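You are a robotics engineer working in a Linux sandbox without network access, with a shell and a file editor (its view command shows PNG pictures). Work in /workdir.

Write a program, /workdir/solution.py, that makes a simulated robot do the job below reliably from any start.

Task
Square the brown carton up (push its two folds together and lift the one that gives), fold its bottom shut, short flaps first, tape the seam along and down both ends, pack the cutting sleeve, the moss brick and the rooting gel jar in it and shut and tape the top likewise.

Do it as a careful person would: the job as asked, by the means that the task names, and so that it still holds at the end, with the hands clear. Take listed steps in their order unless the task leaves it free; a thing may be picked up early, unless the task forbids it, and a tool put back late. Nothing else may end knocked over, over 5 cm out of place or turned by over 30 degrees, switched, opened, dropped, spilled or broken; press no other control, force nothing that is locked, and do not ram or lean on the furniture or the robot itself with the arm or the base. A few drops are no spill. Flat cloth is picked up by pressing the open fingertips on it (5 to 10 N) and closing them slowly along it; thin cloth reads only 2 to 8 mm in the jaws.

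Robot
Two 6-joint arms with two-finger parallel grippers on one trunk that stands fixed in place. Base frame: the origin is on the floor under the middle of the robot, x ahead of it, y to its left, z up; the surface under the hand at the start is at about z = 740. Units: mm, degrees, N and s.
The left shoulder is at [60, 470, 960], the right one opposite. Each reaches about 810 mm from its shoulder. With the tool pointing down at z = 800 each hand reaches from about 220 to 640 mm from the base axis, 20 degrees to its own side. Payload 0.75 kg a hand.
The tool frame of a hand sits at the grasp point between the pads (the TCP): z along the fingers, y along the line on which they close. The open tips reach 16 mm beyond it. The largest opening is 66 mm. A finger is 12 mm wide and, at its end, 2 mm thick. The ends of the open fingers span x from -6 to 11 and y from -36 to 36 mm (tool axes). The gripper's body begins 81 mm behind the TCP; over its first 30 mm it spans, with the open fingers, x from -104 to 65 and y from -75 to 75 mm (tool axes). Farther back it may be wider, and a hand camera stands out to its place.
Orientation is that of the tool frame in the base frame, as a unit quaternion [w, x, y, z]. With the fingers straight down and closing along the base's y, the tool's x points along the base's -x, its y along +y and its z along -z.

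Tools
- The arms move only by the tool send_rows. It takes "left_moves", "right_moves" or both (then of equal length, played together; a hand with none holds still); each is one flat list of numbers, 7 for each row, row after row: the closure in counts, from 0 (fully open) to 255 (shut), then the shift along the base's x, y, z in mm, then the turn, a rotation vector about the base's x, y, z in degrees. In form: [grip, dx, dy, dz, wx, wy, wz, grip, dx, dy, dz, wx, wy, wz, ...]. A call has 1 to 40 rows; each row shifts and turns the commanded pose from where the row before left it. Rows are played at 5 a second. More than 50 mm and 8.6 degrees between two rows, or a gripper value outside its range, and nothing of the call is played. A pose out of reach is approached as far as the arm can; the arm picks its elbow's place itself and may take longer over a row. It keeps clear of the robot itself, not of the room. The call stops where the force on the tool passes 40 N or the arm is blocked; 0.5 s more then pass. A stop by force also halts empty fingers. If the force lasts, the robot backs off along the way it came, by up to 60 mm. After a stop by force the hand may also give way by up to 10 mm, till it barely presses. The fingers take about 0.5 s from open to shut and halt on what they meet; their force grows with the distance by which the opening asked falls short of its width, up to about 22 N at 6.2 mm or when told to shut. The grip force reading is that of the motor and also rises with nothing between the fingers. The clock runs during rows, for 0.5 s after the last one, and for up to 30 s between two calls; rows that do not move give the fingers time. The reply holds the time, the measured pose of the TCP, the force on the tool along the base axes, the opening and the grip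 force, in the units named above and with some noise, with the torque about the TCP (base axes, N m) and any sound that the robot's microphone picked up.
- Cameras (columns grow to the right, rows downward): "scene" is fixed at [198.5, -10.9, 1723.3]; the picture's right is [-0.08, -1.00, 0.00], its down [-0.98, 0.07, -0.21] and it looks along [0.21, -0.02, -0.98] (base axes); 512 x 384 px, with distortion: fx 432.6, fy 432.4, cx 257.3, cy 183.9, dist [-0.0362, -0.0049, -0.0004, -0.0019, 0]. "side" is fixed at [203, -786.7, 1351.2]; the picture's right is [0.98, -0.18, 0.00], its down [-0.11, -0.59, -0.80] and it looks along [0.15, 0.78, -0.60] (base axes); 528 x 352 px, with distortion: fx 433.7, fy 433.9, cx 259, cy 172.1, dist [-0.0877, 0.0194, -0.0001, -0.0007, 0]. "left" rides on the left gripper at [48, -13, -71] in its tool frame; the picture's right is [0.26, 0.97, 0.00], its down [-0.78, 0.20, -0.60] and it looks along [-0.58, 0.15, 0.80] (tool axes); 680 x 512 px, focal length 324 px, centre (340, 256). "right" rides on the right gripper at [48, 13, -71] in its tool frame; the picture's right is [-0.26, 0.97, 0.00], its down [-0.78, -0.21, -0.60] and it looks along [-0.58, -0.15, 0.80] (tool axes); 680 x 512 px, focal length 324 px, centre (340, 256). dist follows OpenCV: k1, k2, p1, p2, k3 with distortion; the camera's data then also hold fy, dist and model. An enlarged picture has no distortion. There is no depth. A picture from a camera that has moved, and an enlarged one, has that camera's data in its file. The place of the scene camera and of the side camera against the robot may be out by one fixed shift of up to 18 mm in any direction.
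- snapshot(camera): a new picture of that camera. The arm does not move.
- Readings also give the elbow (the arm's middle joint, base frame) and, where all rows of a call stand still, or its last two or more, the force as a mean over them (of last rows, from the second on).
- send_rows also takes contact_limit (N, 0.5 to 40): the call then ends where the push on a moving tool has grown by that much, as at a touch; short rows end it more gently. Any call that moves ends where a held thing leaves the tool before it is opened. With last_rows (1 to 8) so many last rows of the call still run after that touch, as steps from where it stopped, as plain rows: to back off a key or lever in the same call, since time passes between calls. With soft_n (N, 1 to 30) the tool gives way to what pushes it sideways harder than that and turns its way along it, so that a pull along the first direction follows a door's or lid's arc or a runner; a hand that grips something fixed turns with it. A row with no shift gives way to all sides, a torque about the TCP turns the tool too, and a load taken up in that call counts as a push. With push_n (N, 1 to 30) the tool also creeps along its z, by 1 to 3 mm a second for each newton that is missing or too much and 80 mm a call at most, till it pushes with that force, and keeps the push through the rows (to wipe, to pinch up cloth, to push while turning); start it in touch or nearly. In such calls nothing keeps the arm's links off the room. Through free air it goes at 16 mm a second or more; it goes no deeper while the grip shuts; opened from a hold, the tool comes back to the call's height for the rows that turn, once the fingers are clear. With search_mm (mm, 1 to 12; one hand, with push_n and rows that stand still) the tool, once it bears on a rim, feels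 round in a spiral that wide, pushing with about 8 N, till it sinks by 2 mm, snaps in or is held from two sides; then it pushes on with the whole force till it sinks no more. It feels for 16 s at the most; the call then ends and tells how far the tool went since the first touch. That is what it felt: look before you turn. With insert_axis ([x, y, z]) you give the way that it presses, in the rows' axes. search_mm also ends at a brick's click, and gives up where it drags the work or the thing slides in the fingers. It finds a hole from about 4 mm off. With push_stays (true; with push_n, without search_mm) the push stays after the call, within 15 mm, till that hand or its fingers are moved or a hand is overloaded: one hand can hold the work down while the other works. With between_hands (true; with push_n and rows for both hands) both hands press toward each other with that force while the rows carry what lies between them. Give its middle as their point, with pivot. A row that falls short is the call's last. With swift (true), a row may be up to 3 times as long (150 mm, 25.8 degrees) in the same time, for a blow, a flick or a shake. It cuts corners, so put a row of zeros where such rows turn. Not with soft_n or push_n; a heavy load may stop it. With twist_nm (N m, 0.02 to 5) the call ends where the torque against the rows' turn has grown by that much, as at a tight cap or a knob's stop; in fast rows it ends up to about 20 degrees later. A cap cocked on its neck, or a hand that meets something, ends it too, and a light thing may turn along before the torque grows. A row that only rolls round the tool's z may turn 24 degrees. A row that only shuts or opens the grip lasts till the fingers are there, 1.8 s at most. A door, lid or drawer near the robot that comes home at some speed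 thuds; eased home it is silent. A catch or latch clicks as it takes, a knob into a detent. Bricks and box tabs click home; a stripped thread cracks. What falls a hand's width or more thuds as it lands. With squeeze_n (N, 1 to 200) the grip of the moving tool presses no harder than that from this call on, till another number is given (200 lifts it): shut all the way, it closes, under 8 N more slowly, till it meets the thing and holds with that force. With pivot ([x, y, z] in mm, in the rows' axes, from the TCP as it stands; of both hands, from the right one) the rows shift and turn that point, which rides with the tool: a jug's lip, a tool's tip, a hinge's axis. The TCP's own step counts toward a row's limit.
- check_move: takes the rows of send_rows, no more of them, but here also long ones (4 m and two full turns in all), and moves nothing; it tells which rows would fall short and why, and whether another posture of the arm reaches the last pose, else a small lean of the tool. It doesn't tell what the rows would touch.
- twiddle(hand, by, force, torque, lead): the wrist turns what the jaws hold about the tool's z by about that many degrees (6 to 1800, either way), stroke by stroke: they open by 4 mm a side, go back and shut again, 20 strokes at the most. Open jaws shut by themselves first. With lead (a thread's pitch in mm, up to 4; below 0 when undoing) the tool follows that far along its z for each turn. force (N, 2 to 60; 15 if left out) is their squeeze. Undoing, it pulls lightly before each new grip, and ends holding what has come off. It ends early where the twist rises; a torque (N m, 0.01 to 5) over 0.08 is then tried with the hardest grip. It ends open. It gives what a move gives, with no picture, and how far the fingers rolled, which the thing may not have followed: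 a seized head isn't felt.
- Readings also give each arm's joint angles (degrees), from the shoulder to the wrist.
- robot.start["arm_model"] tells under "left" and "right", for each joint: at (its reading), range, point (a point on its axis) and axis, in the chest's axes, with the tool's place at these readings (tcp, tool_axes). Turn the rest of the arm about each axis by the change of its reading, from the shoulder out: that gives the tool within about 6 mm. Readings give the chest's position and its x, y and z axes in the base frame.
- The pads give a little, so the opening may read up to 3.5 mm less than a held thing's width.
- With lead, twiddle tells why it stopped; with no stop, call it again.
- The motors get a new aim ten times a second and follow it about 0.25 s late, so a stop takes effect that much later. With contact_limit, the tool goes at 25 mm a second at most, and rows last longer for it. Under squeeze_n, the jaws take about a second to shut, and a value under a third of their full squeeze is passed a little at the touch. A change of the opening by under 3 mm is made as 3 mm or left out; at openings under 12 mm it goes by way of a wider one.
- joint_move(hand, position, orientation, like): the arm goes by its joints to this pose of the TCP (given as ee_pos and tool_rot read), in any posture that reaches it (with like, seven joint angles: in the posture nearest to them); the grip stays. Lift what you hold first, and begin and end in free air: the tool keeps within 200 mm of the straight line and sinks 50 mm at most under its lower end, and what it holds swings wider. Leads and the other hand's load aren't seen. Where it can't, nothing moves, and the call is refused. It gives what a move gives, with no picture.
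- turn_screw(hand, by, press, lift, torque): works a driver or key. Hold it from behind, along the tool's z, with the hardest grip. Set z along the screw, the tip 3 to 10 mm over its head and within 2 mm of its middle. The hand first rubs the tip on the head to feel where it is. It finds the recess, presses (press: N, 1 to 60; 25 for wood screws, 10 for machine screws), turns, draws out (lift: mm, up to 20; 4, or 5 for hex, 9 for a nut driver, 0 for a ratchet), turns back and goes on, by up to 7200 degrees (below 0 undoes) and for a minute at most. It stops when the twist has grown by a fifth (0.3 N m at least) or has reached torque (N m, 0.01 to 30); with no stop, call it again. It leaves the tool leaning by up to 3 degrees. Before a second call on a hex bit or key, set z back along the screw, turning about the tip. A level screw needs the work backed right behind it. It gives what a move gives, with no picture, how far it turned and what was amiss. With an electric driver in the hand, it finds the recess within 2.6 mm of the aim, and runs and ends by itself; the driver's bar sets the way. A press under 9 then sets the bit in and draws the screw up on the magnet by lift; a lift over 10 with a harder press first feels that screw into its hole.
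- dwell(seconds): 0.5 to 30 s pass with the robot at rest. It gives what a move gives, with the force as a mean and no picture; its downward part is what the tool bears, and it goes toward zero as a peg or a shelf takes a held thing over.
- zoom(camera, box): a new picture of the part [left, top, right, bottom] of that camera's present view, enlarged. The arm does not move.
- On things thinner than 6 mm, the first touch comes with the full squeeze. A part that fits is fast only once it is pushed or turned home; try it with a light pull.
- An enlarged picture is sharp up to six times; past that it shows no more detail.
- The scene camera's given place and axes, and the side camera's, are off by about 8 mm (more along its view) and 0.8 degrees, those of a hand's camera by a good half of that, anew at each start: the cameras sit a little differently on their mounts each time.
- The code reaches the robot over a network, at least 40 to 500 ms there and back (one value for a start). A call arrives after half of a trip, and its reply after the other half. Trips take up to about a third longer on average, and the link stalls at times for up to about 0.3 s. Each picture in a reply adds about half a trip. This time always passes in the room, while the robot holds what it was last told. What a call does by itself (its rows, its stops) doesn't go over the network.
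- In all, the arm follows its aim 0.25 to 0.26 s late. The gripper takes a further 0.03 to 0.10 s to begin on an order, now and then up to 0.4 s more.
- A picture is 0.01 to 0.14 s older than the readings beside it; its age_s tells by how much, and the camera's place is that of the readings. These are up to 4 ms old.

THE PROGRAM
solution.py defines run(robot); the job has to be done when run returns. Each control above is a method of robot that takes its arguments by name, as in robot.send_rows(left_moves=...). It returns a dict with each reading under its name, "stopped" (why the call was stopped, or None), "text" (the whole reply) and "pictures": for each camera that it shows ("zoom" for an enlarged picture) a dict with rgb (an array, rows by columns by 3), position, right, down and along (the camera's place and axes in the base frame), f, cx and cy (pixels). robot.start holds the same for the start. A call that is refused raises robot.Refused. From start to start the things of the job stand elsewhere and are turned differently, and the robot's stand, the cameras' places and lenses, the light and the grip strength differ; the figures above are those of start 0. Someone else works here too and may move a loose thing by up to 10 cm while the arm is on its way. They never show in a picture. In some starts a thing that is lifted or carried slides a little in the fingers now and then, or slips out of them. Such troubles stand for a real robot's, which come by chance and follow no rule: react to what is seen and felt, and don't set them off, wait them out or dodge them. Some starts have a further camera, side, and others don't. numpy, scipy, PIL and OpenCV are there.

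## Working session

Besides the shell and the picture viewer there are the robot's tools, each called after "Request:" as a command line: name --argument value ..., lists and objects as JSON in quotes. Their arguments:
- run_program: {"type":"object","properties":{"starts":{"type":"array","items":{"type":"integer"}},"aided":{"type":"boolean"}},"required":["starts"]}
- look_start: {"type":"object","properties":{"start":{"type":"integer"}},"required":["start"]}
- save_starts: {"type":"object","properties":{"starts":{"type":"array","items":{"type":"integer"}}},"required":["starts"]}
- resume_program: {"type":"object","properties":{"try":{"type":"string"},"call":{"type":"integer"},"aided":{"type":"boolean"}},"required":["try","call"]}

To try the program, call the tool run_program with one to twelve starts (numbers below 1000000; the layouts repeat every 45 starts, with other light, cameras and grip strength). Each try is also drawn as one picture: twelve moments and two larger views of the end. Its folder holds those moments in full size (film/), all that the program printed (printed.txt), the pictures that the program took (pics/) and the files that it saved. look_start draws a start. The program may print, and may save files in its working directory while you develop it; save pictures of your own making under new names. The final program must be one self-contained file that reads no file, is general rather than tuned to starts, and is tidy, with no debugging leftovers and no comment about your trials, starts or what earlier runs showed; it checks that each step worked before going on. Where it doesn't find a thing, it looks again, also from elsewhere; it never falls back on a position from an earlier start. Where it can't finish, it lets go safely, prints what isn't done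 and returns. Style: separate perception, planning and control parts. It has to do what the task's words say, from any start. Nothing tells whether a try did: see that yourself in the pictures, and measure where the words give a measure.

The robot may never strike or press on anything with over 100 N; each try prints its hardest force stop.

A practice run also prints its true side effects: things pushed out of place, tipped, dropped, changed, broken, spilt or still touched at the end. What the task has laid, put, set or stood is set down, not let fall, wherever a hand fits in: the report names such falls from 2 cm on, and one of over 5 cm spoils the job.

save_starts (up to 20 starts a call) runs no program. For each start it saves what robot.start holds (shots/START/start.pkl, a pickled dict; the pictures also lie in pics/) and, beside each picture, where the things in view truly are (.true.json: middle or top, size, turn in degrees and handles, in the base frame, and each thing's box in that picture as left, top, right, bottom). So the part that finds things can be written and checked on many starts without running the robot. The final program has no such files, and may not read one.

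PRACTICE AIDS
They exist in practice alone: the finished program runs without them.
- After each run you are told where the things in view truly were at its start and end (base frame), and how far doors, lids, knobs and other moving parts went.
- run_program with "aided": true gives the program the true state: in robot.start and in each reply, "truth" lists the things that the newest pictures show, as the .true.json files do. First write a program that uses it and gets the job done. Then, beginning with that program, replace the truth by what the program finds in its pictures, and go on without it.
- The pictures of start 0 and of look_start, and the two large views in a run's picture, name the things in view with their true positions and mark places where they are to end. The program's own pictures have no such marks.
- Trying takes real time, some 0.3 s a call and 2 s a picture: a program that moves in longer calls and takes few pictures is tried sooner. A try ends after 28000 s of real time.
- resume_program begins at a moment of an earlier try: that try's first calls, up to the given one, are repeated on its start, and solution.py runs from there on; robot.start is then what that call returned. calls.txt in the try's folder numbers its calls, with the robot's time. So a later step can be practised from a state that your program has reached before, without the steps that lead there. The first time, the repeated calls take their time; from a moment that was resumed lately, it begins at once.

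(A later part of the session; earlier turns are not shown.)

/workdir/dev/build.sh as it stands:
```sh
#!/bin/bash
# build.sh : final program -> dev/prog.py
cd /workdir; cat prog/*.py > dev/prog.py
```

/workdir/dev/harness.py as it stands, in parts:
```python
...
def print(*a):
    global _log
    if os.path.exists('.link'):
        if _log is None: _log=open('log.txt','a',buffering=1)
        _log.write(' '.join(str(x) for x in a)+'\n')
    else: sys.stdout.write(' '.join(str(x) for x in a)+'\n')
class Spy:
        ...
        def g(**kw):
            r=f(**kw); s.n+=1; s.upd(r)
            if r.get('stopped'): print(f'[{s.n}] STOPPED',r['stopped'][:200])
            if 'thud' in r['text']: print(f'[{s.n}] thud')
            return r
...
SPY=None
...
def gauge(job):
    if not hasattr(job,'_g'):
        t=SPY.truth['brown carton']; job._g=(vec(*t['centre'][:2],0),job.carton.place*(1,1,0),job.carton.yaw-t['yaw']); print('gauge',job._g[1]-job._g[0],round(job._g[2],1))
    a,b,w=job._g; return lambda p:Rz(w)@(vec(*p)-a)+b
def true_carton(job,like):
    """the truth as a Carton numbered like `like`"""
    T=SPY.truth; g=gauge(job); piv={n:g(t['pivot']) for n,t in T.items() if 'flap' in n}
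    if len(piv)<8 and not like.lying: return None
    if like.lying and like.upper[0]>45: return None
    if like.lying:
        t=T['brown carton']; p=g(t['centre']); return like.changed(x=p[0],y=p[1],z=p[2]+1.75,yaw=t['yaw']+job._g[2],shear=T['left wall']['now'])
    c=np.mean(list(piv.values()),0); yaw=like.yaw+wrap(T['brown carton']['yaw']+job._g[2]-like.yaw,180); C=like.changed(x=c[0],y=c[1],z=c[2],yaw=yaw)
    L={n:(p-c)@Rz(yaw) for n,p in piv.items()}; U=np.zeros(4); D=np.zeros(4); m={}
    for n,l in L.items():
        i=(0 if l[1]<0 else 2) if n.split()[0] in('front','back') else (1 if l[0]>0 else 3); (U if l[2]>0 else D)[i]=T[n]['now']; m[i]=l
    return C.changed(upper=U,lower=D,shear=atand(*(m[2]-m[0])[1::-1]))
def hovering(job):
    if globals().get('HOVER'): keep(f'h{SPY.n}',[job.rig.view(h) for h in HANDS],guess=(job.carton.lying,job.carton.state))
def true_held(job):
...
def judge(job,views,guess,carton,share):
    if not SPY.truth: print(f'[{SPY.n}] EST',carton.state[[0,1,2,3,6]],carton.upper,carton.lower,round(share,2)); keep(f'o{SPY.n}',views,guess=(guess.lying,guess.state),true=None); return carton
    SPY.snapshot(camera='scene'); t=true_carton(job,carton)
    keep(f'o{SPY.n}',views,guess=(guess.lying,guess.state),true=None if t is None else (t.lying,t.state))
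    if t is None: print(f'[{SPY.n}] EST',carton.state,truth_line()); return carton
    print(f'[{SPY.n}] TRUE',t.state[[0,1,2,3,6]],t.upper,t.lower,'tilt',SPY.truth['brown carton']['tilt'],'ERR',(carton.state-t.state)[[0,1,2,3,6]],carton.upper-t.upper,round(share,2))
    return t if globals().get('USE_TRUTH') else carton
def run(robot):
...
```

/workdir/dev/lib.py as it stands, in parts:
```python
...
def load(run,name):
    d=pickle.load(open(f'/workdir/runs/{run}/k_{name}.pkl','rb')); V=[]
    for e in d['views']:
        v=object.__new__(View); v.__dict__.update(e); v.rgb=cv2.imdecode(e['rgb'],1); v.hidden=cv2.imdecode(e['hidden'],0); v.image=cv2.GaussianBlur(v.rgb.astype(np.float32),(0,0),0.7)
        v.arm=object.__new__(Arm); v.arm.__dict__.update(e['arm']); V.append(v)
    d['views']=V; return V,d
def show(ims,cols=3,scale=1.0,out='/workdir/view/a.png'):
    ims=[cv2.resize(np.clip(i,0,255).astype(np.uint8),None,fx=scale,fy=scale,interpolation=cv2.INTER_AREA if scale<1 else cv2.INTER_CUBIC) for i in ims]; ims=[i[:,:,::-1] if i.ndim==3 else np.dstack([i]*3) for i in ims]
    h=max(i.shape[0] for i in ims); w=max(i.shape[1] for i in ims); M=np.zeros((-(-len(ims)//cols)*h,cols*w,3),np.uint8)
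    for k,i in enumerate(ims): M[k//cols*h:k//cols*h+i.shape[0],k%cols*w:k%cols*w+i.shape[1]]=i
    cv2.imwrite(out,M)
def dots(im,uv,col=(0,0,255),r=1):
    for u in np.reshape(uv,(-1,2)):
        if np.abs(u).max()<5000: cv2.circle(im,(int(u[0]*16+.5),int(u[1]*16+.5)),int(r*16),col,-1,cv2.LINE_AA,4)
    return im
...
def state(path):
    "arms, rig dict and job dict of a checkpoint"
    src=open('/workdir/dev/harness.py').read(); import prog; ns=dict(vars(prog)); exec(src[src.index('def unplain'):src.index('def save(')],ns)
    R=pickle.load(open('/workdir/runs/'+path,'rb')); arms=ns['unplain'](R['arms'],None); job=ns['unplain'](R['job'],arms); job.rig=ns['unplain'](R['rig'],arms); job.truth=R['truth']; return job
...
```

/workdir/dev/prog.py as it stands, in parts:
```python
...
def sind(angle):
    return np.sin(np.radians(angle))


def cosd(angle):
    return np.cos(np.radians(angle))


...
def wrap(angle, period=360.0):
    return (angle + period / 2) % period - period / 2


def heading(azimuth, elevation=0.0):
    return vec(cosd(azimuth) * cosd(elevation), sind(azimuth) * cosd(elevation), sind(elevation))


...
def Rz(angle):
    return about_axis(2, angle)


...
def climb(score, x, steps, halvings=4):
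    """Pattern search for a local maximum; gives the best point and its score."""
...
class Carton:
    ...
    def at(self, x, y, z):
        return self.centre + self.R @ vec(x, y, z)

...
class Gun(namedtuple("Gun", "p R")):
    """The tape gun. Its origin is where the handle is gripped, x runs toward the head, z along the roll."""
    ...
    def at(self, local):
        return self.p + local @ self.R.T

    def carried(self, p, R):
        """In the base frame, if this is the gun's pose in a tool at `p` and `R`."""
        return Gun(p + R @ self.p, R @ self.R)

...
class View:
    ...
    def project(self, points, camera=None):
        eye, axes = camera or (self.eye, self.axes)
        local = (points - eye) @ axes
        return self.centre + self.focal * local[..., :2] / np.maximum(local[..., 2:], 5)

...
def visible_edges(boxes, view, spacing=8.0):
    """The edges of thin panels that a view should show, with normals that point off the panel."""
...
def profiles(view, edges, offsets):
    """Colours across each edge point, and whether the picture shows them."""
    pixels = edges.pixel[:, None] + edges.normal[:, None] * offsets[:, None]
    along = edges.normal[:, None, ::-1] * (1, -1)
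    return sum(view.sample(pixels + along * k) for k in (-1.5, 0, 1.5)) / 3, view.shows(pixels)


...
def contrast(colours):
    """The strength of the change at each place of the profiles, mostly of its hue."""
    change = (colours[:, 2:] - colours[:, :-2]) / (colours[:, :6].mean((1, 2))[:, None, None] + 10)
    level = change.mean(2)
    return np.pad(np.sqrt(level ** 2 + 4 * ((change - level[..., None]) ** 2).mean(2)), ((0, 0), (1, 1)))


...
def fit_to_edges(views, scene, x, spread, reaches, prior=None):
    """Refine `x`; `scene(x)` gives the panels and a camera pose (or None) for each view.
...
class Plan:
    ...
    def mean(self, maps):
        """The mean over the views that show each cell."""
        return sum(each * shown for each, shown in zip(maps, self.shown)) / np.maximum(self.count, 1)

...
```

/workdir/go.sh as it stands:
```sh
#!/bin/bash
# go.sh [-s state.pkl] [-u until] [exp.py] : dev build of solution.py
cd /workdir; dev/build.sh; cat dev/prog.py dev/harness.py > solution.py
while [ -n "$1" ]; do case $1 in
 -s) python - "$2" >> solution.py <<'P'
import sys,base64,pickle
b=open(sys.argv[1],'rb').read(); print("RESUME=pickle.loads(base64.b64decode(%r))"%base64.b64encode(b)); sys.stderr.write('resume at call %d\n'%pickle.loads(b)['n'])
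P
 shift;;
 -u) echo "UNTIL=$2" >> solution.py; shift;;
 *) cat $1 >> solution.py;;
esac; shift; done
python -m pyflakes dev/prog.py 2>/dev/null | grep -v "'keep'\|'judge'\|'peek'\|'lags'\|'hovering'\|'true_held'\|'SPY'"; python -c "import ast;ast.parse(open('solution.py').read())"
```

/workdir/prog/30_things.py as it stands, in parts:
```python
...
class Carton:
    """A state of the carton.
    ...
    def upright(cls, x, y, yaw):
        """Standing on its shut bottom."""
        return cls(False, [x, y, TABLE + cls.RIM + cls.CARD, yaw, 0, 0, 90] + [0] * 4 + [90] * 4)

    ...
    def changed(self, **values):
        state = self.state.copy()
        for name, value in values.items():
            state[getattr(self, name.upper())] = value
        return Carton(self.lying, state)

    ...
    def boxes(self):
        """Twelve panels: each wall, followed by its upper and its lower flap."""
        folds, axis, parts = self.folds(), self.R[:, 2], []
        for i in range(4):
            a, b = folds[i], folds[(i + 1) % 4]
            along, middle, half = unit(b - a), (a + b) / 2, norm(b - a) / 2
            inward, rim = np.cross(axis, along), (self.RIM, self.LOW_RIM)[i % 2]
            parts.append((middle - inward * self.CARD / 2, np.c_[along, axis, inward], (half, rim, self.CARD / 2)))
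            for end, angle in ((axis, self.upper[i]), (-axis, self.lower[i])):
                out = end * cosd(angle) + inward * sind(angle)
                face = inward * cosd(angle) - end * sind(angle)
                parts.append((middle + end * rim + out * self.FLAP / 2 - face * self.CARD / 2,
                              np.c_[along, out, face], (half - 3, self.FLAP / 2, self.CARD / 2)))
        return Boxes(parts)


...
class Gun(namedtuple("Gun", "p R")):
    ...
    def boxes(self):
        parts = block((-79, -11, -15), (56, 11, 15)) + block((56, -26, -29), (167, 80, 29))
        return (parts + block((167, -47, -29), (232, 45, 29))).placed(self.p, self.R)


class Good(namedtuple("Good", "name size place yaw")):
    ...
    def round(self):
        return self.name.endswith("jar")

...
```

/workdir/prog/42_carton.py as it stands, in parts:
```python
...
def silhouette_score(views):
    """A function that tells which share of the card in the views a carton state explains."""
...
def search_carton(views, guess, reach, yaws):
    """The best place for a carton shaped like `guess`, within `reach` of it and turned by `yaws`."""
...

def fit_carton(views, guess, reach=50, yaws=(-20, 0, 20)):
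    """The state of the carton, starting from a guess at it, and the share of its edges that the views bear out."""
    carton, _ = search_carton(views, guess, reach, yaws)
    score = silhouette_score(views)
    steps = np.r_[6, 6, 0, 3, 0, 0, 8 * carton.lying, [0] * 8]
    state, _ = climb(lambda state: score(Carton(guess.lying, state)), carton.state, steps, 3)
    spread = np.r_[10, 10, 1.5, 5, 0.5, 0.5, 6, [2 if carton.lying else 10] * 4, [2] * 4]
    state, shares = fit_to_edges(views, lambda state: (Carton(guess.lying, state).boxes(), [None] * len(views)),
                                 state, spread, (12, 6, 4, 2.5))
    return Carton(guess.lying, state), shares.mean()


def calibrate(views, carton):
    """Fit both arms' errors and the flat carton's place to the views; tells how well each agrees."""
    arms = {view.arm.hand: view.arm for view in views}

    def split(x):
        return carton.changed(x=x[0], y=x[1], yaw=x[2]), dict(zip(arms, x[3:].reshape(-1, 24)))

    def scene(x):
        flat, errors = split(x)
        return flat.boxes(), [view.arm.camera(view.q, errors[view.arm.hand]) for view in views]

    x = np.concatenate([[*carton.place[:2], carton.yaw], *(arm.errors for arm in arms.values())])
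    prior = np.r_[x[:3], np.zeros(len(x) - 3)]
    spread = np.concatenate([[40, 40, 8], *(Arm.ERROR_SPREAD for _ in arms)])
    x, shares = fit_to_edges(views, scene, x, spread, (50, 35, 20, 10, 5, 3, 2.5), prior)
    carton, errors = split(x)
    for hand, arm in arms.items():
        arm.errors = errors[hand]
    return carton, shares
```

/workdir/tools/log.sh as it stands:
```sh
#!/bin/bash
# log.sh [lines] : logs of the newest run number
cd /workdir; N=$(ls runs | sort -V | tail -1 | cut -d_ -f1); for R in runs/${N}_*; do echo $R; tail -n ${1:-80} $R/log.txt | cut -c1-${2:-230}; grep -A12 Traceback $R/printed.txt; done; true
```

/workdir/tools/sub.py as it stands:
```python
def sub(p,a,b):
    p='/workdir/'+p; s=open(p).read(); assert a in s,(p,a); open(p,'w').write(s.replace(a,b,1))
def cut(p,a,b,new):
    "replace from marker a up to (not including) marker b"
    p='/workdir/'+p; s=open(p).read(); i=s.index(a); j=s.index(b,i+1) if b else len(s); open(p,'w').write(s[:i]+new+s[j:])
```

```bash
cd /workdir && tools/log.sh 150 160
```

```text
runs/078_start21
[648] TRUE [369.7 -11.8 792.5  44.9  89.2] [ 0.3 93.2  0.8 93.1] [ 90.9  99.8  90.8 100.6] tilt 90 ERR [ 0.  -0.9  0.6 -0.6  0.1] [ 1.2  2.1 -1.8  4.1] 0.61
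1 [11.9 -5.6 -3.3] [-3.5 -4.   1.9] [ 273.9 -126.8  812.9] [ 45.5  18.6   0.  133.6 104.1  27.2 -21.1] None
2 [12.2 -6.1 -4.2] [-4.4 -4.1  2.9] [ 279.1 -121.5  812.8] [ 45.4  19.5   0.  131.9 102.1  27.  -19.1] None
3 [12.1 -5.9 -3.3] [-3.9 -3.1  3.7] [ 284.6 -115.6  812.3] [ 45.4  20.4   0.  130.2 100.8  26.9 -17.7] None
4 [13.2 -5.5 -3.8] [-4.3 -4.   3. ] [ 290.5 -109.4  812.5] [ 45.4  21.3   0.  128.4  99.4  26.9 -16.2] None
5 [15.2 -3.7  0.5] [-9.1 -8.8  5.6] [ 292.2 -107.6  811.4] [ 45.4  21.8   0.  127.5  97.6  26.8 -14.7] None
6 [15.9  1.4 -1.1] [-12.2 -14.6   7.7] [ 294.3 -104.9  811. ] [ 45.4  22.2   0.  126.6  96.3  26.8 -13.2] None
7 [14.1  0.9 -6.2] [-3.3 -6.5 -6.6] [ 294.5 -105.3  812.1] [ 45.5  21.9   0.  126.5  95.   26.4 -11. ] None
8 [ 2.7  5.3 -6.4] [-4.4 -5.9 -7.2] [ 293.8 -105.3  818.2] [ 45.5  20.8   0.  126.4  92.1  26.3  -7.9] None
9 [ 9.7  2.5 -7.2] [-4.4 -6.7 -5.3] [ 294.7 -104.2  826.3] [ 45.5  19.5   0.  126.3  89.9  26.3  -5.4] None
10 [15.9 -0.2 -4.9] [-10.   -8.5   1. ] [ 298.6 -106.7  829.2] [ 44.2  19.5   0.  125.7  87.1  28.1  -4.9] None
11 [16.6  0.2 -5.4] [-10.5 -10.1   1.6] [ 303.  -111.3  829.1] [ 42.7  19.9   0.  125.1  84.4  29.9  -4.5] None
12 [15.9  0.5 -4.8] [-10.5 -11.2   2.4] [ 307.4 -114.9  830.1] [ 41.3  20.2   0.  124.2  81.5  31.6  -3.7] None
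13 [15.  -0.1 -5. ] [ -9.7 -10.9   1.6] [ 312.5 -118.2  830.5] [ 40.   20.5   0.  123.4  79.4  33.2  -3.7] None
14 [14.3  1.2 -5.4] [-9.2 -9.9  0.5] [ 317.4 -121.2  829.6] [ 38.7  21.2   0.  122.7  78.1  34.6  -4.3] None
15 [14.3  0.1 -6.1] [-9.  -9.9  1.8] [ 323.5 -124.   830. ] [ 37.5  21.7   0.  121.1  74.6  36.2  -3.1] None
16 [13.7  1.4 -5.4] [ -9.  -11.2   2.1] [ 329.  -126.5  829.6] [ 36.3  22.5   0.  120.1  73.4  37.9  -3.7] None
17 [13.1  1.9 -5.3] [ -8.  -10.3   1.7] [ 334.7 -129.9  829.8] [ 35.1  23.2   0.  118.7  71.2  39.7  -3.3] None
18 [12.3  2.9 -5.8] [ -8.9 -11.6   0.7] [ 340.3 -131.1  830.3] [ 34.2  23.9   0.  116.9  68.3  41.4  -2.7] None
19 [11.6  3.1 -4.8] [ -8.5 -11.2   1.3] [ 345.7 -133.6  830.1] [ 33.2  24.7   0.  115.8  67.5  42.8  -3.2] None
20 [11.9  2.7 -5.9] [ -8.4 -11.    0.9] [ 351.4 -134.9  830.7] [ 32.4  25.4   0.  114.1  65.2  44.3  -2.8] None
21 [10.8  3.5 -6.2] [ -8.2 -10.7   1. ] [ 357.7 -136.6  830.8] [ 31.4  26.4   0.  112.2  63.3  46.3  -2.6] None
22 [ 9.9  3.7 -6.2] [ -7.8 -12.3   1.8] [ 364.8 -137.7  831.4] [ 30.6  27.4   0.  110.2  61.7  48.   -2.3] None
23 [ 9.2  3.2 -5.7] [ -6.8 -11.3   0.8] [ 369.9 -139.2  831.8] [ 29.9  28.3   0.  108.5  60.2  49.8  -2.3] None
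24 [ 9.5  3.5 -6.3] [ -7.1 -11.2   0.9] [ 375.9 -139.8  832.4] [ 29.5  29.    0.  106.6  58.5  51.   -2.1] None
25 [ 9.1  2.8 -6.6] [ -7.7 -11.    1. ] [ 381.  -139.4  832. ] [ 29.   30.1   0.  104.7  57.4  52.4  -2.1] None
26 [0.4 9.3 2. ] [ -5.6 -11.5   1.6] [ 380.6 -140.1  824. ] [ 29.   31.3   0.  104.5  57.6  52.3  -3. ] None
27 [1.9 8.9 2.5] [ -0.9 -11.6   2.8] [ 381.6 -140.1  817.8] [ 28.9  32.1   0.  104.5  58.2  51.7  -4.3] None
28 [-3.2 14.5  8.8] [ -4.  -12.    7.6] [ 382.6 -140.3  812.8] [ 28.8  32.8   0.  104.5  58.9  51.4  -5.6] None
29 [ 6.8 -4.  -4.5] [ 7.6  1.2 -4.8] [ 381.2 -140.4  812.8] [ 28.7  32.8   0.  104.9  59.7  51.5  -6.1] None
30 [ 6.6 -4.7 -5.4] [ 6.2  4.8 -5. ] [ 376.9 -141.8  813. ] [ 28.8  32.4   0.  105.8  60.   51.5  -6.9] None
31 [ 6.5 -4.9 -5. ] [ 6.1  4.  -5.7] [ 378.7 -150.3  812.1] [ 27.6  32.1   0.  106.6  60.   51.7  -7.9] None
32 [ 7.1 -5.  -5.5] [ 7.7  3.9 -5.9] [ 379.  -157.1  812.1] [ 26.7  31.8   0.  107.4  60.   52.   -8.9] None
33 [ 7.1 -6.3 -5. ] [ 6.5  4.2 -5.2] [ 379.7 -165.1  812.7] [ 25.6  31.3   0.  108.2  59.8  52.5  -9.7] None
34 [ 6.7 -4.8 -5.9] [ 6.2  4.4 -4.7] [ 379.4 -172.   812.5] [ 24.8  31.    0.  108.7  59.   52.8 -10.2] None
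35 [ 6.9 -5.4 -6.4] [ 6.   3.6 -5. ] [ 379.2 -180.1  813.1] [ 23.8  30.5   0.  109.7  58.8  53.2 -11.1] None
```

```bash
cd /workdir/dev && ls ../runs/074_start21/k_g* | xargs -n1 basename | tr '\n' ' '; cat > t_s.py <<'E'
from lib import *
ims=[]
for n in sys.argv[2:]:
    V,d=load(sys.argv[1],n)
    for v in V:
        im=v.rgb.copy()
        if 'held' in d:
            G=Gun(*d['held']).carried(*d['tool'])
            for b in Gun.RED: dots(im,v.project(G.at(b)),(0,0,255),1.5)
            for b in Gun.ORANGE: dots(im,v.project(G.at(b)),(0,255,0),1.5)
        ims.append(im)
show(ims,2 if len(ims)<5 else 3,0.9 if len(ims)<5 else 0.62)
E
G=($(ls ../runs/074_start21/k_g* | xargs -n1 basename | sed 's/k_//;s/.pkl//')); python t_s.py 074_start21 ${G[1]} ${G[2]} ${G[4]}
```

```text
k_g338.pkl k_g341.pkl k_g355.pkl k_g362.pkl k_g366.pkl k_g370.pkl k_g375.pkl k_g451.pkl k_g454.pkl k_g466.pkl k_g473.pkl k_g477.pkl k_g481.pkl k_g486.pkl 
```

View /workdir/view/a.png

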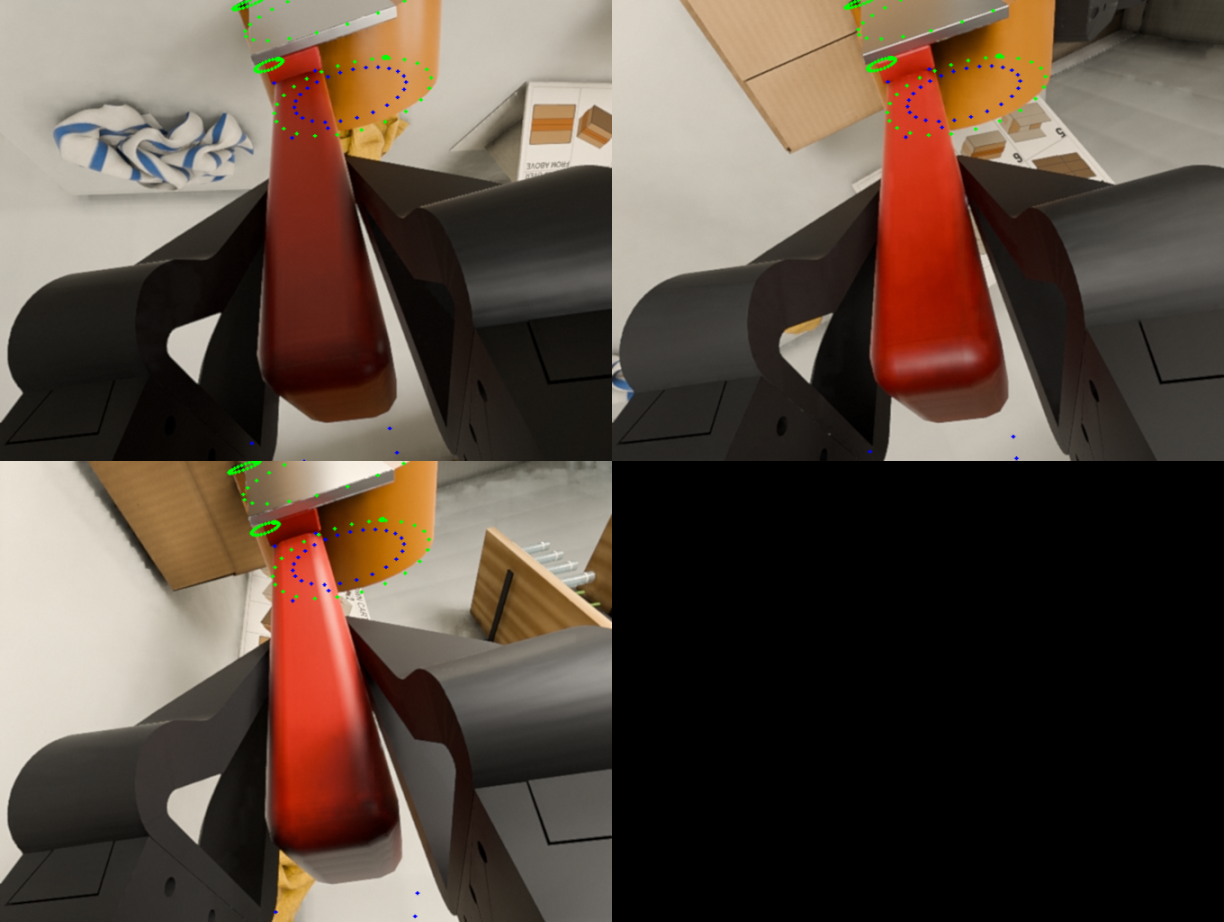

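```bash
cd /workdir && cat > exp/t.py <<'E'
USE_TRUTH=True; HOVER=True
E
./go.sh -s runs/077_start21/st_13.pkl exp/t.py
```

```text
resume at call 637
```

Request:
resume_program --try "077_start21" --call 637 --aided true

```text
start 21: the program crashed; ended at 1475 s after 93 calls; force stops 0; side effects: swap carton back top is still touched; swap carton front top is still touched; tape gun is still touched; picture: runs/079_start21/film.png
truly, at the start (base frame, mm): brown carton middle [373.0, -171.0, 742.0], turned -61.0 degrees; cutting sleeve middle [512.0, 83.0, 759.0], turned -121.0 degrees; brown carton inside top [335.0, -193.0, 818.0], turned -61.0 degrees; moss brick middle [402.0, 82.0, 756.0], turned -91.0 degrees; rooting gel jar middle [319.0, 129.0, 760.0], turned -123.0 degrees; brown carton front bottom flap middle [296.0, -214.0, 742.0], turned to 0.0 degrees (shut 90.0, open 0.0); brown carton back bottom flap middle [369.0, -345.0, 751.0], turned to 0.0 degrees (shut 90.0, open 0.0); brown carton left bottom flap middle [282.0, -182.0, 748.0], turned to 0.0 degrees (shut 90.0, open 0.0); brown carton back wall middle [447.0, -302.0, 751.0], turned to 178.0 degrees (shut 90.0, open 0.0); brown carton left wall middle [356.0, -140.0, 748.0], turned to 2.0 degrees (shut 90.0, open 0.0); brown carton right bottom flap middle [390.0, -374.0, 744.0], turned to -0.0 degrees (shut 90.0, open 0.0); brown carton right wall middle [464.0, -332.0, 744.0], turned to 2.0 degrees (shut 90.0, open 0.0); brown carton front top flap middle [451.0, -127.0, 742.0], turned to 0.0 degrees (shut 90.0, open 0.0); brown carton left top flap middle [430.0, -99.0, 748.0], turned to 0.0 degrees (shut 90.0, open 0.0); brown carton back top flap middle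 [524.0, -258.0, 751.0], turned to 0.0 degrees (shut 90.0, open 0.0); brown carton right top flap middle [538.0, -291.0, 744.0], turned to -0.0 degrees (shut 90.0, open 0.0)
truly, at the end (base frame, mm): brown carton middle [294.0, -13.0, 792.0], turned 91.0 degrees; moss brick middle [398.0, -13.0, 799.0], turned 1.0 degrees; rooting gel jar middle [325.0, -13.0, 802.0], turned 156.0 degrees; brown carton right top flap middle [370.0, 61.0, 837.0], turned to 93.1 degrees (shut 90.0, open 0.0); brown carton right wall middle [370.0, 99.0, 792.0], turned to 90.6 degrees (shut 90.0, open 0.0); brown carton front top flap middle [332.0, -12.0, 843.0], turned to 90.5 degrees (shut 90.0, open 0.0); brown carton back top flap middle [410.0, -13.0, 843.0], turned to 89.6 degrees (shut 90.0, open 0.0); brown carton right bottom flap middle [370.0, 61.0, 750.0], turned to 97.3 degrees (shut 90.0, open 0.0); red tape gun middle [486.0, -505.0, 926.0], turned 29.0 degrees; brown carton back wall middle [448.0, -13.0, 792.0], turned to 89.4 degrees (shut 90.0, open 0.0); brown carton left top flap middle [372.0, -87.0, 837.0], turned to 93.1 degrees (shut 90.0, open 0.0); brown carton left wall middle [372.0, -125.0, 792.0], turned to 90.6 degrees (shut 90.0, open 0.0); carton leaflet middle [713.0, 136.0, 873.0], turned -86.0 degrees; tea towel middle [806.0, -632.0, 763.0], its own corners [[816.0, -494.0, 741.0], [737.0, -639.0, 741.0], [878.0, -740.0, 741.0], [884.0, -600.0, 752.0]], 23% lying open
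truly, parts that move: brown carton front bottom flap turns from 90 (shut) to 0 (open) degrees: 0 at the start, 0 to 90.8 on the way, 90.7 at the end; brown carton back bottom flap turns from 90 (shut) to 0 (open) degrees: 0 at the start, 0 to 90.9 on the way, 90.7 at the end; brown carton left bottom flap turns from 90 (shut) to 0 (open) degrees: 0 at the start, 0 to 101.1 on the way, 97.8 at the end; brown carton back wall turns from 90 (shut) to 0 (open) degrees: 178 at the start, 89.4 to 178 on the way, 89.4 at the end; brown carton left wall turns from 90 (shut) to 0 (open) degrees: 2 at the start, 2 to 90.6 on the way, 90.6 at the end; brown carton right bottom flap turns from 90 (shut) to 0 (open) degrees: -0 at the start, -0 to 100.1 on the way, 97.3 at the end; brown carton right wall turns from 90 (shut) to 0 (open) degrees: 2 at the start, 2 to 90.6 on the way, 90.6 at the end; brown carton front top flap turns from 90 (shut) to 0 (open) degrees: 0 at the start, 0 to 90.5 on the way, 90.5 at the end
Traceback (most recent call last):
  File "solution.py", line 2016, in run
    getattr(job,name)(*args)
    ~~~~~~~~~~~~~~~~~^^^^^^^
  File "solution.py", line 1869, in tape_half
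    lags(rig, "held"); peek()
                       ~~~~^^
  File "solution.py", line 1971, in peek
    SPY.snapshot(camera='scene'); print(f'[{SPY.n}]',tag,'| TRUE',truth_line())
                                                                  ~~~~~~~~~~^^
  File "solution.py", line 1968, in truth_line
    elif 'centre' in t: o.append(f"{n.split()[-1]}{[int(x) for x in t['centre']]} y{t['yaw']:.0f} t{t['tilt']:.0f}")
                                                                                    ~^^^^^^^
KeyError: 'yaw'

During handling of the above exception, another exception occurred:

Traceback (most recent call last):
  File "solution.py", line 2021, in run
    except Exception: print(traceback.format_exc()[-1500:]); peek('error')
                                                             ~~~~^^^^^^^^^
  File "solution.py", line 1971, in peek
    SPY.snapshot(camera='scene'); print(f'[{SPY.n}]',tag,'| TRUE',truth_line())
                                                                  ~~~~~~~~~~^^
  File "solution.py", line 1968, in truth_line
    elif 'centre' in t: o.append(f"{n.split()[-1]}{[int(x) for x in t['centre']]} y{t['yaw']:.0f} t{t['tilt']:.0f}")
                                                                                    ~^^^^^^^
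KeyError: 'yaw'
```

```bash
cd /workdir && tools/log.sh 150 170 | grep -v "^\[[0-9]*\]  |"
```

```text
runs/079_start21
## long_flaps
[649] TRUE [370.2 -10.6 792.5  43.9  89.7] [ 0.3 93.2  0.8 93.1] [ 90.9  99.8  90.8 100.6] tilt 90 ERR [ 0.4 -0.4  0.4  0.1 -0.3] [ 1.2  2.1 -1.7  4.1] 0.59
[660] TRUE [374.8 -23.2 792.5  -1.1  89.5] [ 1.4 93.2  1.5 93.1] [ 90.9  99.6  90.8 100.6] tilt 90 ERR [-4.2  8.5  1.9 -0.  -0.2] [-0.8 -0.1 -0.5 -8.9] 0.62
[669] long l lag [ 7.4 -1.9 18.2] w 66.0 r lag [ 8.3  3.3 17.9] w 66.1
[676] TRUE [378.5 -30.  792.5  -1.1  89.5] [53.4 93.3 53.4 93.2] [ 90.8  98.   90.7 100.6] tilt 90 ERR [-3.2  8.4 -1.6 -0.1 -0.2] [ -0.5 -10.9  -1.  -32.6] 0.49
[689] TRUE [375.7 -14.8 792.5  45.9  89. ] [53.4 93.2 53.4 93.1] [ 90.7  97.7  90.7 100.6] tilt 90 ERR [-7.4 -4.1 -1.2 -0.4 -0.1] [ -1.3 -17.8   0.3   2.2] 0.66
[702] TRUE [367.1 -21.4 792.5  90.9  89. ] [53.3 93.1 53.2 93.1] [90.7 97.4 90.7 97.8] tilt 90 ERR [ 3.7  7.1 -2.3 -0.5  0.2] [-0.1  3.   0.   3.3] 0.66
== saved 14 call 702 t 189
## tape_half
[715] gun gripped l lag [-1.1  0.7  3.8] w 66.0 r lag [-1.2  0.5 -0.8] w 21.8
[719] held [ 2.1 -1.2 15.9] roller [ 40.1 -34.4 229.4] x [17.5 -0.5 98.4] w 21.7 tilt 62
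[723] held [ 2.6 -1.4 15.7] roller [ 42.1 -33.1 229.1] x [18.2  0.2 98.3] w 21.7 tilt 63
[728] held l lag [ 5.9 -4.6 21.9] w 42.7 r lag [-1.8  1.3 -4.3] w 21.7
Traceback (most recent call last):
  File "solution.py", line 2016, in run
    getattr(job,name)(*args)
    ~~~~~~~~~~~~~~~~~^^^^^^^
  File "solution.py", line 1869, in tape_half
    lags(rig, "held"); peek()
                       ~~~~^^
  File "solution.py", line 1971, in peek
    SPY.snapshot(camera='scene'); print(f'[{SPY.n}]',tag,'| TRUE',truth_line())
                                                                  ~~~~~~~~~~^^
  File "solution.py", line 1968, in truth_line
    elif 'centre' in t: o.append(f"{n.split()[-1]}{[int(x) for x in t['centre']]} y{t['yaw']:.0f} t{t['tilt']:.0f}")
                                                                                    ~^^^^^^^
KeyError: 'yaw'

Traceback (most recent call last):
  File "solution.py", line 2016, in run
    getattr(job,name)(*args)
    ~~~~~~~~~~~~~~~~~^^^^^^^
  File "solution.py", line 1869, in tape_half
    lags(rig, "held"); peek()
                       ~~~~^^
  File "solution.py", line 1971, in peek
    SPY.snapshot(camera='scene'); print(f'[{SPY.n}]',tag,'| TRUE',truth_line())
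                                                                  ~~~~~~~~~~^^
  File "solution.py", line 1968, in truth_line
    elif 'centre' in t: o.append(f"{n.split()[-1]}{[int(x) for x in t['centre']]} y{t['yaw']:.0f} t{t['tilt']:.0f}")
                                                                                    ~^^^^^^^
--
Traceback (most recent call last):
  File "solution.py", line 2021, in run
    except Exception: print(traceback.format_exc()[-1500:]); peek('error')
                                                             ~~~~^^^^^^^^^
  File "solution.py", line 1971, in peek
    SPY.snapshot(camera='scene'); print(f'[{SPY.n}]',tag,'| TRUE',truth_line())
                                                                  ~~~~~~~~~~^^
  File "solution.py", line 1968, in truth_line
    elif 'centre' in t: o.append(f"{n.split()[-1]}{[int(x) for x in t['centre']]} y{t['yaw']:.0f} t{t['tilt']:.0f}")
```

```bash
cd /workdir && PYTHONPATH=tools python - <<'E'
from sub import *
sub('dev/harness.py',"elif 'centre' in t:","elif 'yaw' in t:")
cut('dev/harness.py','def true_carton','def hovering','''def true_carton(job,like):
    """the truth as a Carton numbered like `like`"""
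    T=SPY.fresh; g=gauge(job); t=T.get('brown carton')
    if t is None or (like.lying and like.upper[0]>45): return None
    p=g(t['centre'])
    if like.lying: return like.changed(x=p[0],y=p[1],z=p[2]+1.75,yaw=t['yaw']+job._g[2],shear=T.get('left wall',T.get('right wall',{'now':np.nan}))['now'])
    if abs(t['tilt']-90)>20: return None
    yaw=like.yaw+wrap(t['yaw']+job._g[2]-like.yaw,180); s=np.sign((like.centre-p)@heading(yaw+90)); c=p+s*(heading(yaw+like.shear)*75+heading(yaw+90)*1.75)
    U=np.full(4,np.nan); D=U.copy()
    for n,f in T.items():
        if 'flap' in n:
            l=(g(f['pivot'])-c)@Rz(yaw); i=(0 if l[1]<0 else 2) if n.split()[0] in('front','back') else (1 if l[0]>0 else 3); (U if l[2]>0 else D)[i]=f['now']
    return like.changed(x=c[0],y=c[1],z=c[2],yaw=yaw,upper=U,lower=D)
''')
sub('dev/harness.py',"    return t if globals().get('USE_TRUTH') else carton","    return carton")
sub('dev/harness.py',"t.state[[0,1,2,3,6]],t.upper,t.lower,'tilt',SPY.truth['brown carton']['tilt'],'ERR'","t.state[[0,1,2,3,6]],t.upper,'ERR'")
sub('prog/30_things.py','''            parts.append((middle - inward * self.CARD / 2, np.c_[along, axis, inward], (half, rim, self.CARD / 2)))
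''','''            middle = middle - inward * self.CARD / 2
            parts.append((middle, np.c_[along, axis, inward], (half, rim, self.CARD / 2)))
''')
sub('prog/30_things.py','''                face = inward * cosd(angle) - end * sind(angle)
                parts.append((middle + end * rim + out * self.FLAP / 2 - face * self.CARD / 2,
                              np.c_[along, out, face], (half - 3, self.FLAP / 2, self.CARD / 2)))''','''                parts.append((middle + end * rim + out * self.FLAP / 2, np.c_[along, out, np.cross(along, out)],
                              (half - 3, self.FLAP / 2, self.CARD / 2)))''')
sub('prog/30_things.py','TABLE + cls.RIM + cls.CARD, yaw','TABLE + cls.RIM + cls.CARD / 2, yaw')
cut('prog/42_carton.py','def fit_carton','def calibrate','''def edge_support(views, boxes):
    """For each panel, how clearly the views show edges where it has them: from 0 to 1."""
    total, count = np.zeros((2, len(boxes.half)))
    for view in views:
        edges = visible_edges(boxes, view, 12)
        if len(edges.panel):
            strength = contrast(profiles(view, edges, np.arange(-3, 3.1, 0.5))[0])[:, 3:-3].max(1)
            np.add.at(total, edges.panel, strength ** 2 / (strength ** 2 + 0.04 ** 2))
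            np.add.at(count, edges.panel, 1)
    return total / (count + 6)


def scan_flaps(views, carton, pair, angles):
    """The carton with a pair of its upper flaps each at the angle that the views bear out best."""
    upper, supports = carton.upper.copy(), []
    for angle in angles:
        upper[pair::2] = angle
        supports.append(edge_support(views, carton.changed(upper=upper).boxes())[1::3][pair::2])
    doubt = 0.001 * np.abs(np.reshape(angles, (-1, 1)) - carton.upper[pair::2])
    upper[pair::2] = np.array(angles)[(supports - doubt).argmax(0)]
    return carton.changed(upper=upper)


def refine_carton(views, carton, reaches):
    """The nearest state whose edges lie on the views', and the share of them that the views bear out."""
    loose = 0.1 if carton.upper[::2].max() > 30 else 6
    spread = np.r_[10, 10, 1.5, 5, 0.5, 0.5, 6, [2, 2, 2, 2] if carton.lying else [6, loose, 6, loose], [1] * 4]
    state, shares = fit_to_edges(views, lambda state: (Carton(carton.lying, state).boxes(), [None] * len(views)),
                                 carton.state, spread, reaches)
    return Carton(carton.lying, state), shares.mean()


def fit_carton(views, guess, reach=50, yaws=(-20, 0, 20)):
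    """The state of the carton, starting from a guess at it, and the share of its edges that the views bear out."""
    carton, _ = search_carton(views, guess, reach, yaws)
    score = silhouette_score(views)
    steps = np.r_[6, 6, 0, 3, 0, 0, 8 * carton.lying, [0] * 8]
    state, _ = climb(lambda state: score(Carton(guess.lying, state)), carton.state, steps, 3)
    carton, _ = refine_carton(views, Carton(guess.lying, state), (12, 6, 4))
    if not carton.lying:
        carton = scan_flaps(views, carton.changed(upper=guess.upper), 0, range(0, 91, 3))
        if carton.upper[::2].max() < 30:
            carton = scan_flaps(views, carton, 1, range(0, 112, 3))
    return refine_carton(views, carton, (3, 2.5))


''')
E
dev/build.sh; cd dev; cat > t_fit.py <<'E'
from lib import *
for f in sorted(sum([glob.glob(f'/workdir/runs/{r}*/k_o*.pkl') for r in sys.argv[1:]],[])):
    run,name=f.split('/')[-2],f.split('/')[-1][2:-4]; V,d=load(run,name); g=Carton(*d['guess'])
    if d['true'] is None: continue
    t=Carton(*d['true']); t0=time.time(); g=g.changed(z=t.place[2]) if not g.lying else g
    c,s=fit_carton(V,g); print(run[:3],name,'guess',g.upper.round(),'true',t.upper.round(),'err',(c.state-t.state)[[0,1,2,3,6]],c.upper-t.upper,round(s,2),round(time.time()-t0,1))
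E
python t_fit.py 069 070 071 072 074 077 2>&1 | cut -c1-170
```

```text
069 o254 guess [ 0. 90.  0. 90.] true [-1. 93. -1. 70.] err [ 0.3 -0.9  0.7 -0.5  0. ] [ 0.6  0.6 -0.2  1.3] 0.59 1.1
069 o267 guess [-1. 70. -1. 93.] true [-1. 70. -1. 90.] err [-0.6 -0.1  0.3 -0.3  0.3] [-1.1  2.   1.2  2. ] 0.68 1.1
069 o280 guess [-1. 70. -1. 90.] true [ 2. 70.  1. 90.] err [-0.2  0.5  0.4 -0.5  0.1] [-1.   0.9 -0.2  0.2] 0.77 1.1
070 o252 guess [ 0. 90.  0. 90.] true [-1. 84. -1. 79.] err [ 0.2  0.2 -0.2 -0.1 -0.5] [0.7 0.7 0.1 1. ] 0.61 1.1
070 o263 guess [-1. 79. -1. 84.] true [-1. 79. -1. 84.] err [ 0.8 -0.3  0.1  0.1 -0.3] [-0.7  1.9  0.7  1.4] 0.71 1.0
070 o276 guess [-1. 79. -1. 84.] true [ 2. 79.  2. 84.] err [-1.4 -0.2  0.8 -0.2 -0.1] [-1.   0.9 -0.1  1.1] 0.75 1.0
072 o254 guess [ 0. 90.  0. 90.] true [ -1. 110.  -1. 110.] err [ 0.1  0.1  0.5  0.3 -0.9] [ 0.8  0.5 -0.1 -0.2] 0.67 1.0
072 o266 guess [ -1. 110.  -1. 110.] true [ -1. 100.  -1. 100.] err [ 0.2 -0.2  0.5  0.1 -0.5] [-0.1  0.8  0.1  0.2] 0.74 1.0
072 o279 guess [ -1. 100.  -1. 100.] true [  2. 100.   1. 100.] err [-1.   0.1  1.8 -0.1 -0.2] [-1.   3.2  0.9  1.1] 0.71 1.0
072 o295 guess [52. 90. 52. 90.] true [ 54. 101.  54. 100.] err [-0.1 -0.9  0.4  0.2 -0.9] [ -0.2 -10.6   0.3 -10. ] 0.75 0.6
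072 o306 guess [ 54. 101.  54. 100.] true [ 54. 100.  54. 100.] err [ 0.4 -0.9  0.4 -0.7  0.3] [ 0.9  0.1  0.2 -0. ] 0.72 0.7
072 o319 guess [ 54. 100.  54. 100.] true [ 54. 100.  54. 100.] err [ 0.9  0.4 -1.1  0.1 -0.4] [ 0.3 -0.  -0.4  0.1] 0.8 0.7
074 o384 guess [90. 90. 90. 90.] true [ 91. 101.  91. 106.] err [-0.5 -0.9  1.   0.2 -0.4] [  0.5 -10.7   0.1 -16.3] 0.67 0.6
074 o396 guess [ 91. 101.  91. 106.] true [ 91. 101.  91. 106.] err [-0.4 -1.3  0.4 -0.8  0.3] [ 0.3 -0.  -0.2  0.5] 0.73 0.7
074 o409 guess [ 91. 101.  91. 106.] true [ 91. 100.  91. 105.] err [ 0.4 -1.4  0.3  0.1 -0.6] [-1.   0.2  0.   0.4] 0.71 0.7
074 o420 guess [ 91. 100.  91. 105.] true [ 91. 100.  91. 105.] err [-0.1 -0.8  0.4 -0.6  0.3] [ 0.8 -0.   0.1  0.2] 0.72 0.7
074 o433 guess [ 91. 100.  91. 105.] true [ 91. 100.  91. 105.] err [ 0.1 -0.1  1.1 -0.4 -0. ] [-0.1 -0.  -0.6  0.4] 0.69 0.7
074 o495 guess [90. 90. 90. 90.] true [ 91. 103.  91. 102.] err [ 0.3 -0.3  0.3  0.3 -0.6] [ -2.1 -13.1  -0.7 -12.3] 0.57 0.6
077 o533 guess [ 0. -0.  1.  0.] true [ 0. -0.  1.  0.] err [ 0.6 -0.6 -0.1 -0.6  0.5] [ 0.7 -0.7  0.4  0.1] 0.82 1.1
077 o564 guess [ 0. -0.  1.  0.] true [ 0. -0.  1.  0.] err [ 0.2 -1.   0.6 -0.7  0.7] [ 0.5 -0.1  0.3 -0.4] 0.75 1.0
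077 o590 guess [ 0. -0.  1.  0.] true [ 0. -0.  1.  0.] err [ 0.9 -0.2  1.1 -0.6  0.6] [ 0.7 -0.3  0.3 -0.2] 0.73 1.1
077 o621 guess [ 0. -0.  1.  0.] true [ 0. -0.  1.  0.] err [ 0.3 -0.8  1.2 -0.6  0.8] [ 0.4 -0.   0.2 -0.4] 0.72 1.2
077 o637 guess [ 0. 90.  0. 90.] true [ 0. 93.  1. 93.] err [ 0.5  0.  -0.2 -0.1 -0.1] [-0.5 -0.7  0.4  0.4] 0.68 1.1
077 o650 guess [ 0. 93.  1. 93.] true [ 0. 93.  1. 93.] err [-0.  -0.1  0.5  0.1 -0.4] [ 0.9  1.8 -1.6  1. ] 0.72 1.0
077 o663 guess [ 0. 93.  1. 93.] true [ 2. 93.  2. 93.] err [-1.  -0.2  0.8 -0.6  0.3] [-1.1  1.6 -0.1 -0.5] 0.8 1.0
077 o678 guess [52. 90. 52. 90.] true [53. 93. 54. 93.] err [-0.  -0.5 -0.4 -0.2  0.1] [ 0.  -3.3  0.4 -3.2] 0.72 0.7
077 o690 guess [53. 93. 54. 93.] true [53. 93. 53. 93.] err [ 0.1 -0.3 -0.3  0.2 -0.7] [0.6 0.1 0.2 0.1] 0.79 0.7
Traceback (most recent call last):
  File "/workdir/dev/t_fit.py", line 3, in <module>
    run,name=f.split('/')[-2],f.split('/')[-1][2:-4]; V,d=load(run,name); g=Carton(*d['guess'])
                                                                                    ~^^^^^^^^^
KeyError: 'guess'
```

```bash
cd /workdir && ./go.sh -s runs/079_start21/st_14.pkl exp/t.py; sed -i 's/grep -A12 Traceback $R\/printed.txt/tail -n 3 $R\/printed.txt/' tools/log.sh; sed -i 's/print(traceback.format_exc()\[-1500:\])/print("\\n".join(l for l in traceback.format_exc().splitlines() if "~~" not in l and "^^" not in l)[-900:])/' dev/harness.py;  ./go.sh -s runs/079_start21/st_14.pkl exp/t.py
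```

```text
resume at call 702
resume at call 702
```

Request:
resume_program --try "079_start21" --call 702 --aided true

```text
start 21: the program ran to its end; ended at 1798 s after 184 calls; force stops 0; side effects: none; picture: runs/080_start21/film.png
truly, at the start (base frame, mm): brown carton middle [373.0, -171.0, 742.0], turned -61.0 degrees; cutting sleeve middle [512.0, 83.0, 759.0], turned -121.0 degrees; brown carton inside top [335.0, -193.0, 818.0], turned -61.0 degrees; moss brick middle [402.0, 82.0, 756.0], turned -91.0 degrees; rooting gel jar middle [319.0, 129.0, 760.0], turned -123.0 degrees; brown carton front bottom flap middle [296.0, -214.0, 742.0], turned to 0.0 degrees (shut 90.0, open 0.0); brown carton back bottom flap middle [369.0, -345.0, 751.0], turned to 0.0 degrees (shut 90.0, open 0.0); brown carton left bottom flap middle [282.0, -182.0, 748.0], turned to 0.0 degrees (shut 90.0, open 0.0); brown carton back wall middle [447.0, -302.0, 751.0], turned to 178.0 degrees (shut 90.0, open 0.0); brown carton left wall middle [356.0, -140.0, 748.0], turned to 2.0 degrees (shut 90.0, open 0.0); brown carton right bottom flap middle [390.0, -374.0, 744.0], turned to -0.0 degrees (shut 90.0, open 0.0); brown carton right wall middle [464.0, -332.0, 744.0], turned to 2.0 degrees (shut 90.0, open 0.0); brown carton front top flap middle [451.0, -127.0, 742.0], turned to 0.0 degrees (shut 90.0, open 0.0); brown carton left top flap middle [430.0, -99.0, 748.0], turned to 0.0 degrees (shut 90.0, open 0.0); brown carton back top flap middle [524.0, -258.0, 751.0], turned to 0.0 degrees (shut 90.0, open 0.0); brown carton right top flap middle [538.0, -291.0, 744.0], turned to -0.0 degrees (shut 90.0, open 0.0)
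truly, at the end (base frame, mm): brown carton middle [457.0, 4.0, 792.0], turned -85.0 degrees; moss brick middle [354.0, -3.0, 798.0], turned -175.0 degrees; rooting gel jar middle [427.0, 3.0, 802.0], turned -21.0 degrees; brown carton left top flap middle [374.0, 72.0, 836.0], turned to 94.4 degrees (shut 90.0, open 0.0); brown carton right top flap middle [387.0, -75.0, 837.0], turned to 93.4 degrees (shut 90.0, open 0.0); brown carton back top flap middle [342.0, -4.0, 843.0], turned to 90.6 degrees (shut 90.0, open 0.0); brown carton front top flap middle [419.0, 1.0, 843.0], turned to 90.5 degrees (shut 90.0, open 0.0); brown carton left wall middle [372.0, 110.0, 792.0], turned to 90.5 degrees (shut 90.0, open 0.0); brown carton right wall middle [389.0, -113.0, 792.0], turned to 90.5 degrees (shut 90.0, open 0.0); brown carton back wall middle [304.0, -7.0, 792.0], turned to 89.5 degrees (shut 90.0, open 0.0); brown carton right bottom flap middle [387.0, -75.0, 750.0], turned to 96.1 degrees (shut 90.0, open 0.0)
truly, parts that move: brown carton front bottom flap turns from 90 (shut) to 0 (open) degrees: 0 at the start, 0 to 90.6 on the way, 90.4 at the end; brown carton back bottom flap turns from 90 (shut) to 0 (open) degrees: 0 at the start, 0 to 90.6 on the way, 90.4 at the end; brown carton left bottom flap turns from 90 (shut) to 0 (open) degrees: 0 at the start, 0 to 101.1 on the way, 97.3 at the end; brown carton back wall turns from 90 (shut) to 0 (open) degrees: 178 at the start, 89.4 to 178 on the way, 89.5 at the end; brown carton left wall turns from 90 (shut) to 0 (open) degrees: 2 at the start, 2 to 90.6 on the way, 90.5 at the end; brown carton right bottom flap turns from 90 (shut) to 0 (open) degrees: -0 at the start, -0 to 100.1 on the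 way, 96.1 at the end; brown carton right wall turns from 90 (shut) to 0 (open) degrees: 2 at the start, 2 to 90.6 on the way, 90.5 at the end; brown carton front top flap turns from 90 (shut) to 0 (open) degrees: 0 at the start, 0 to 90.6 on the way, 90.5 at the end
```

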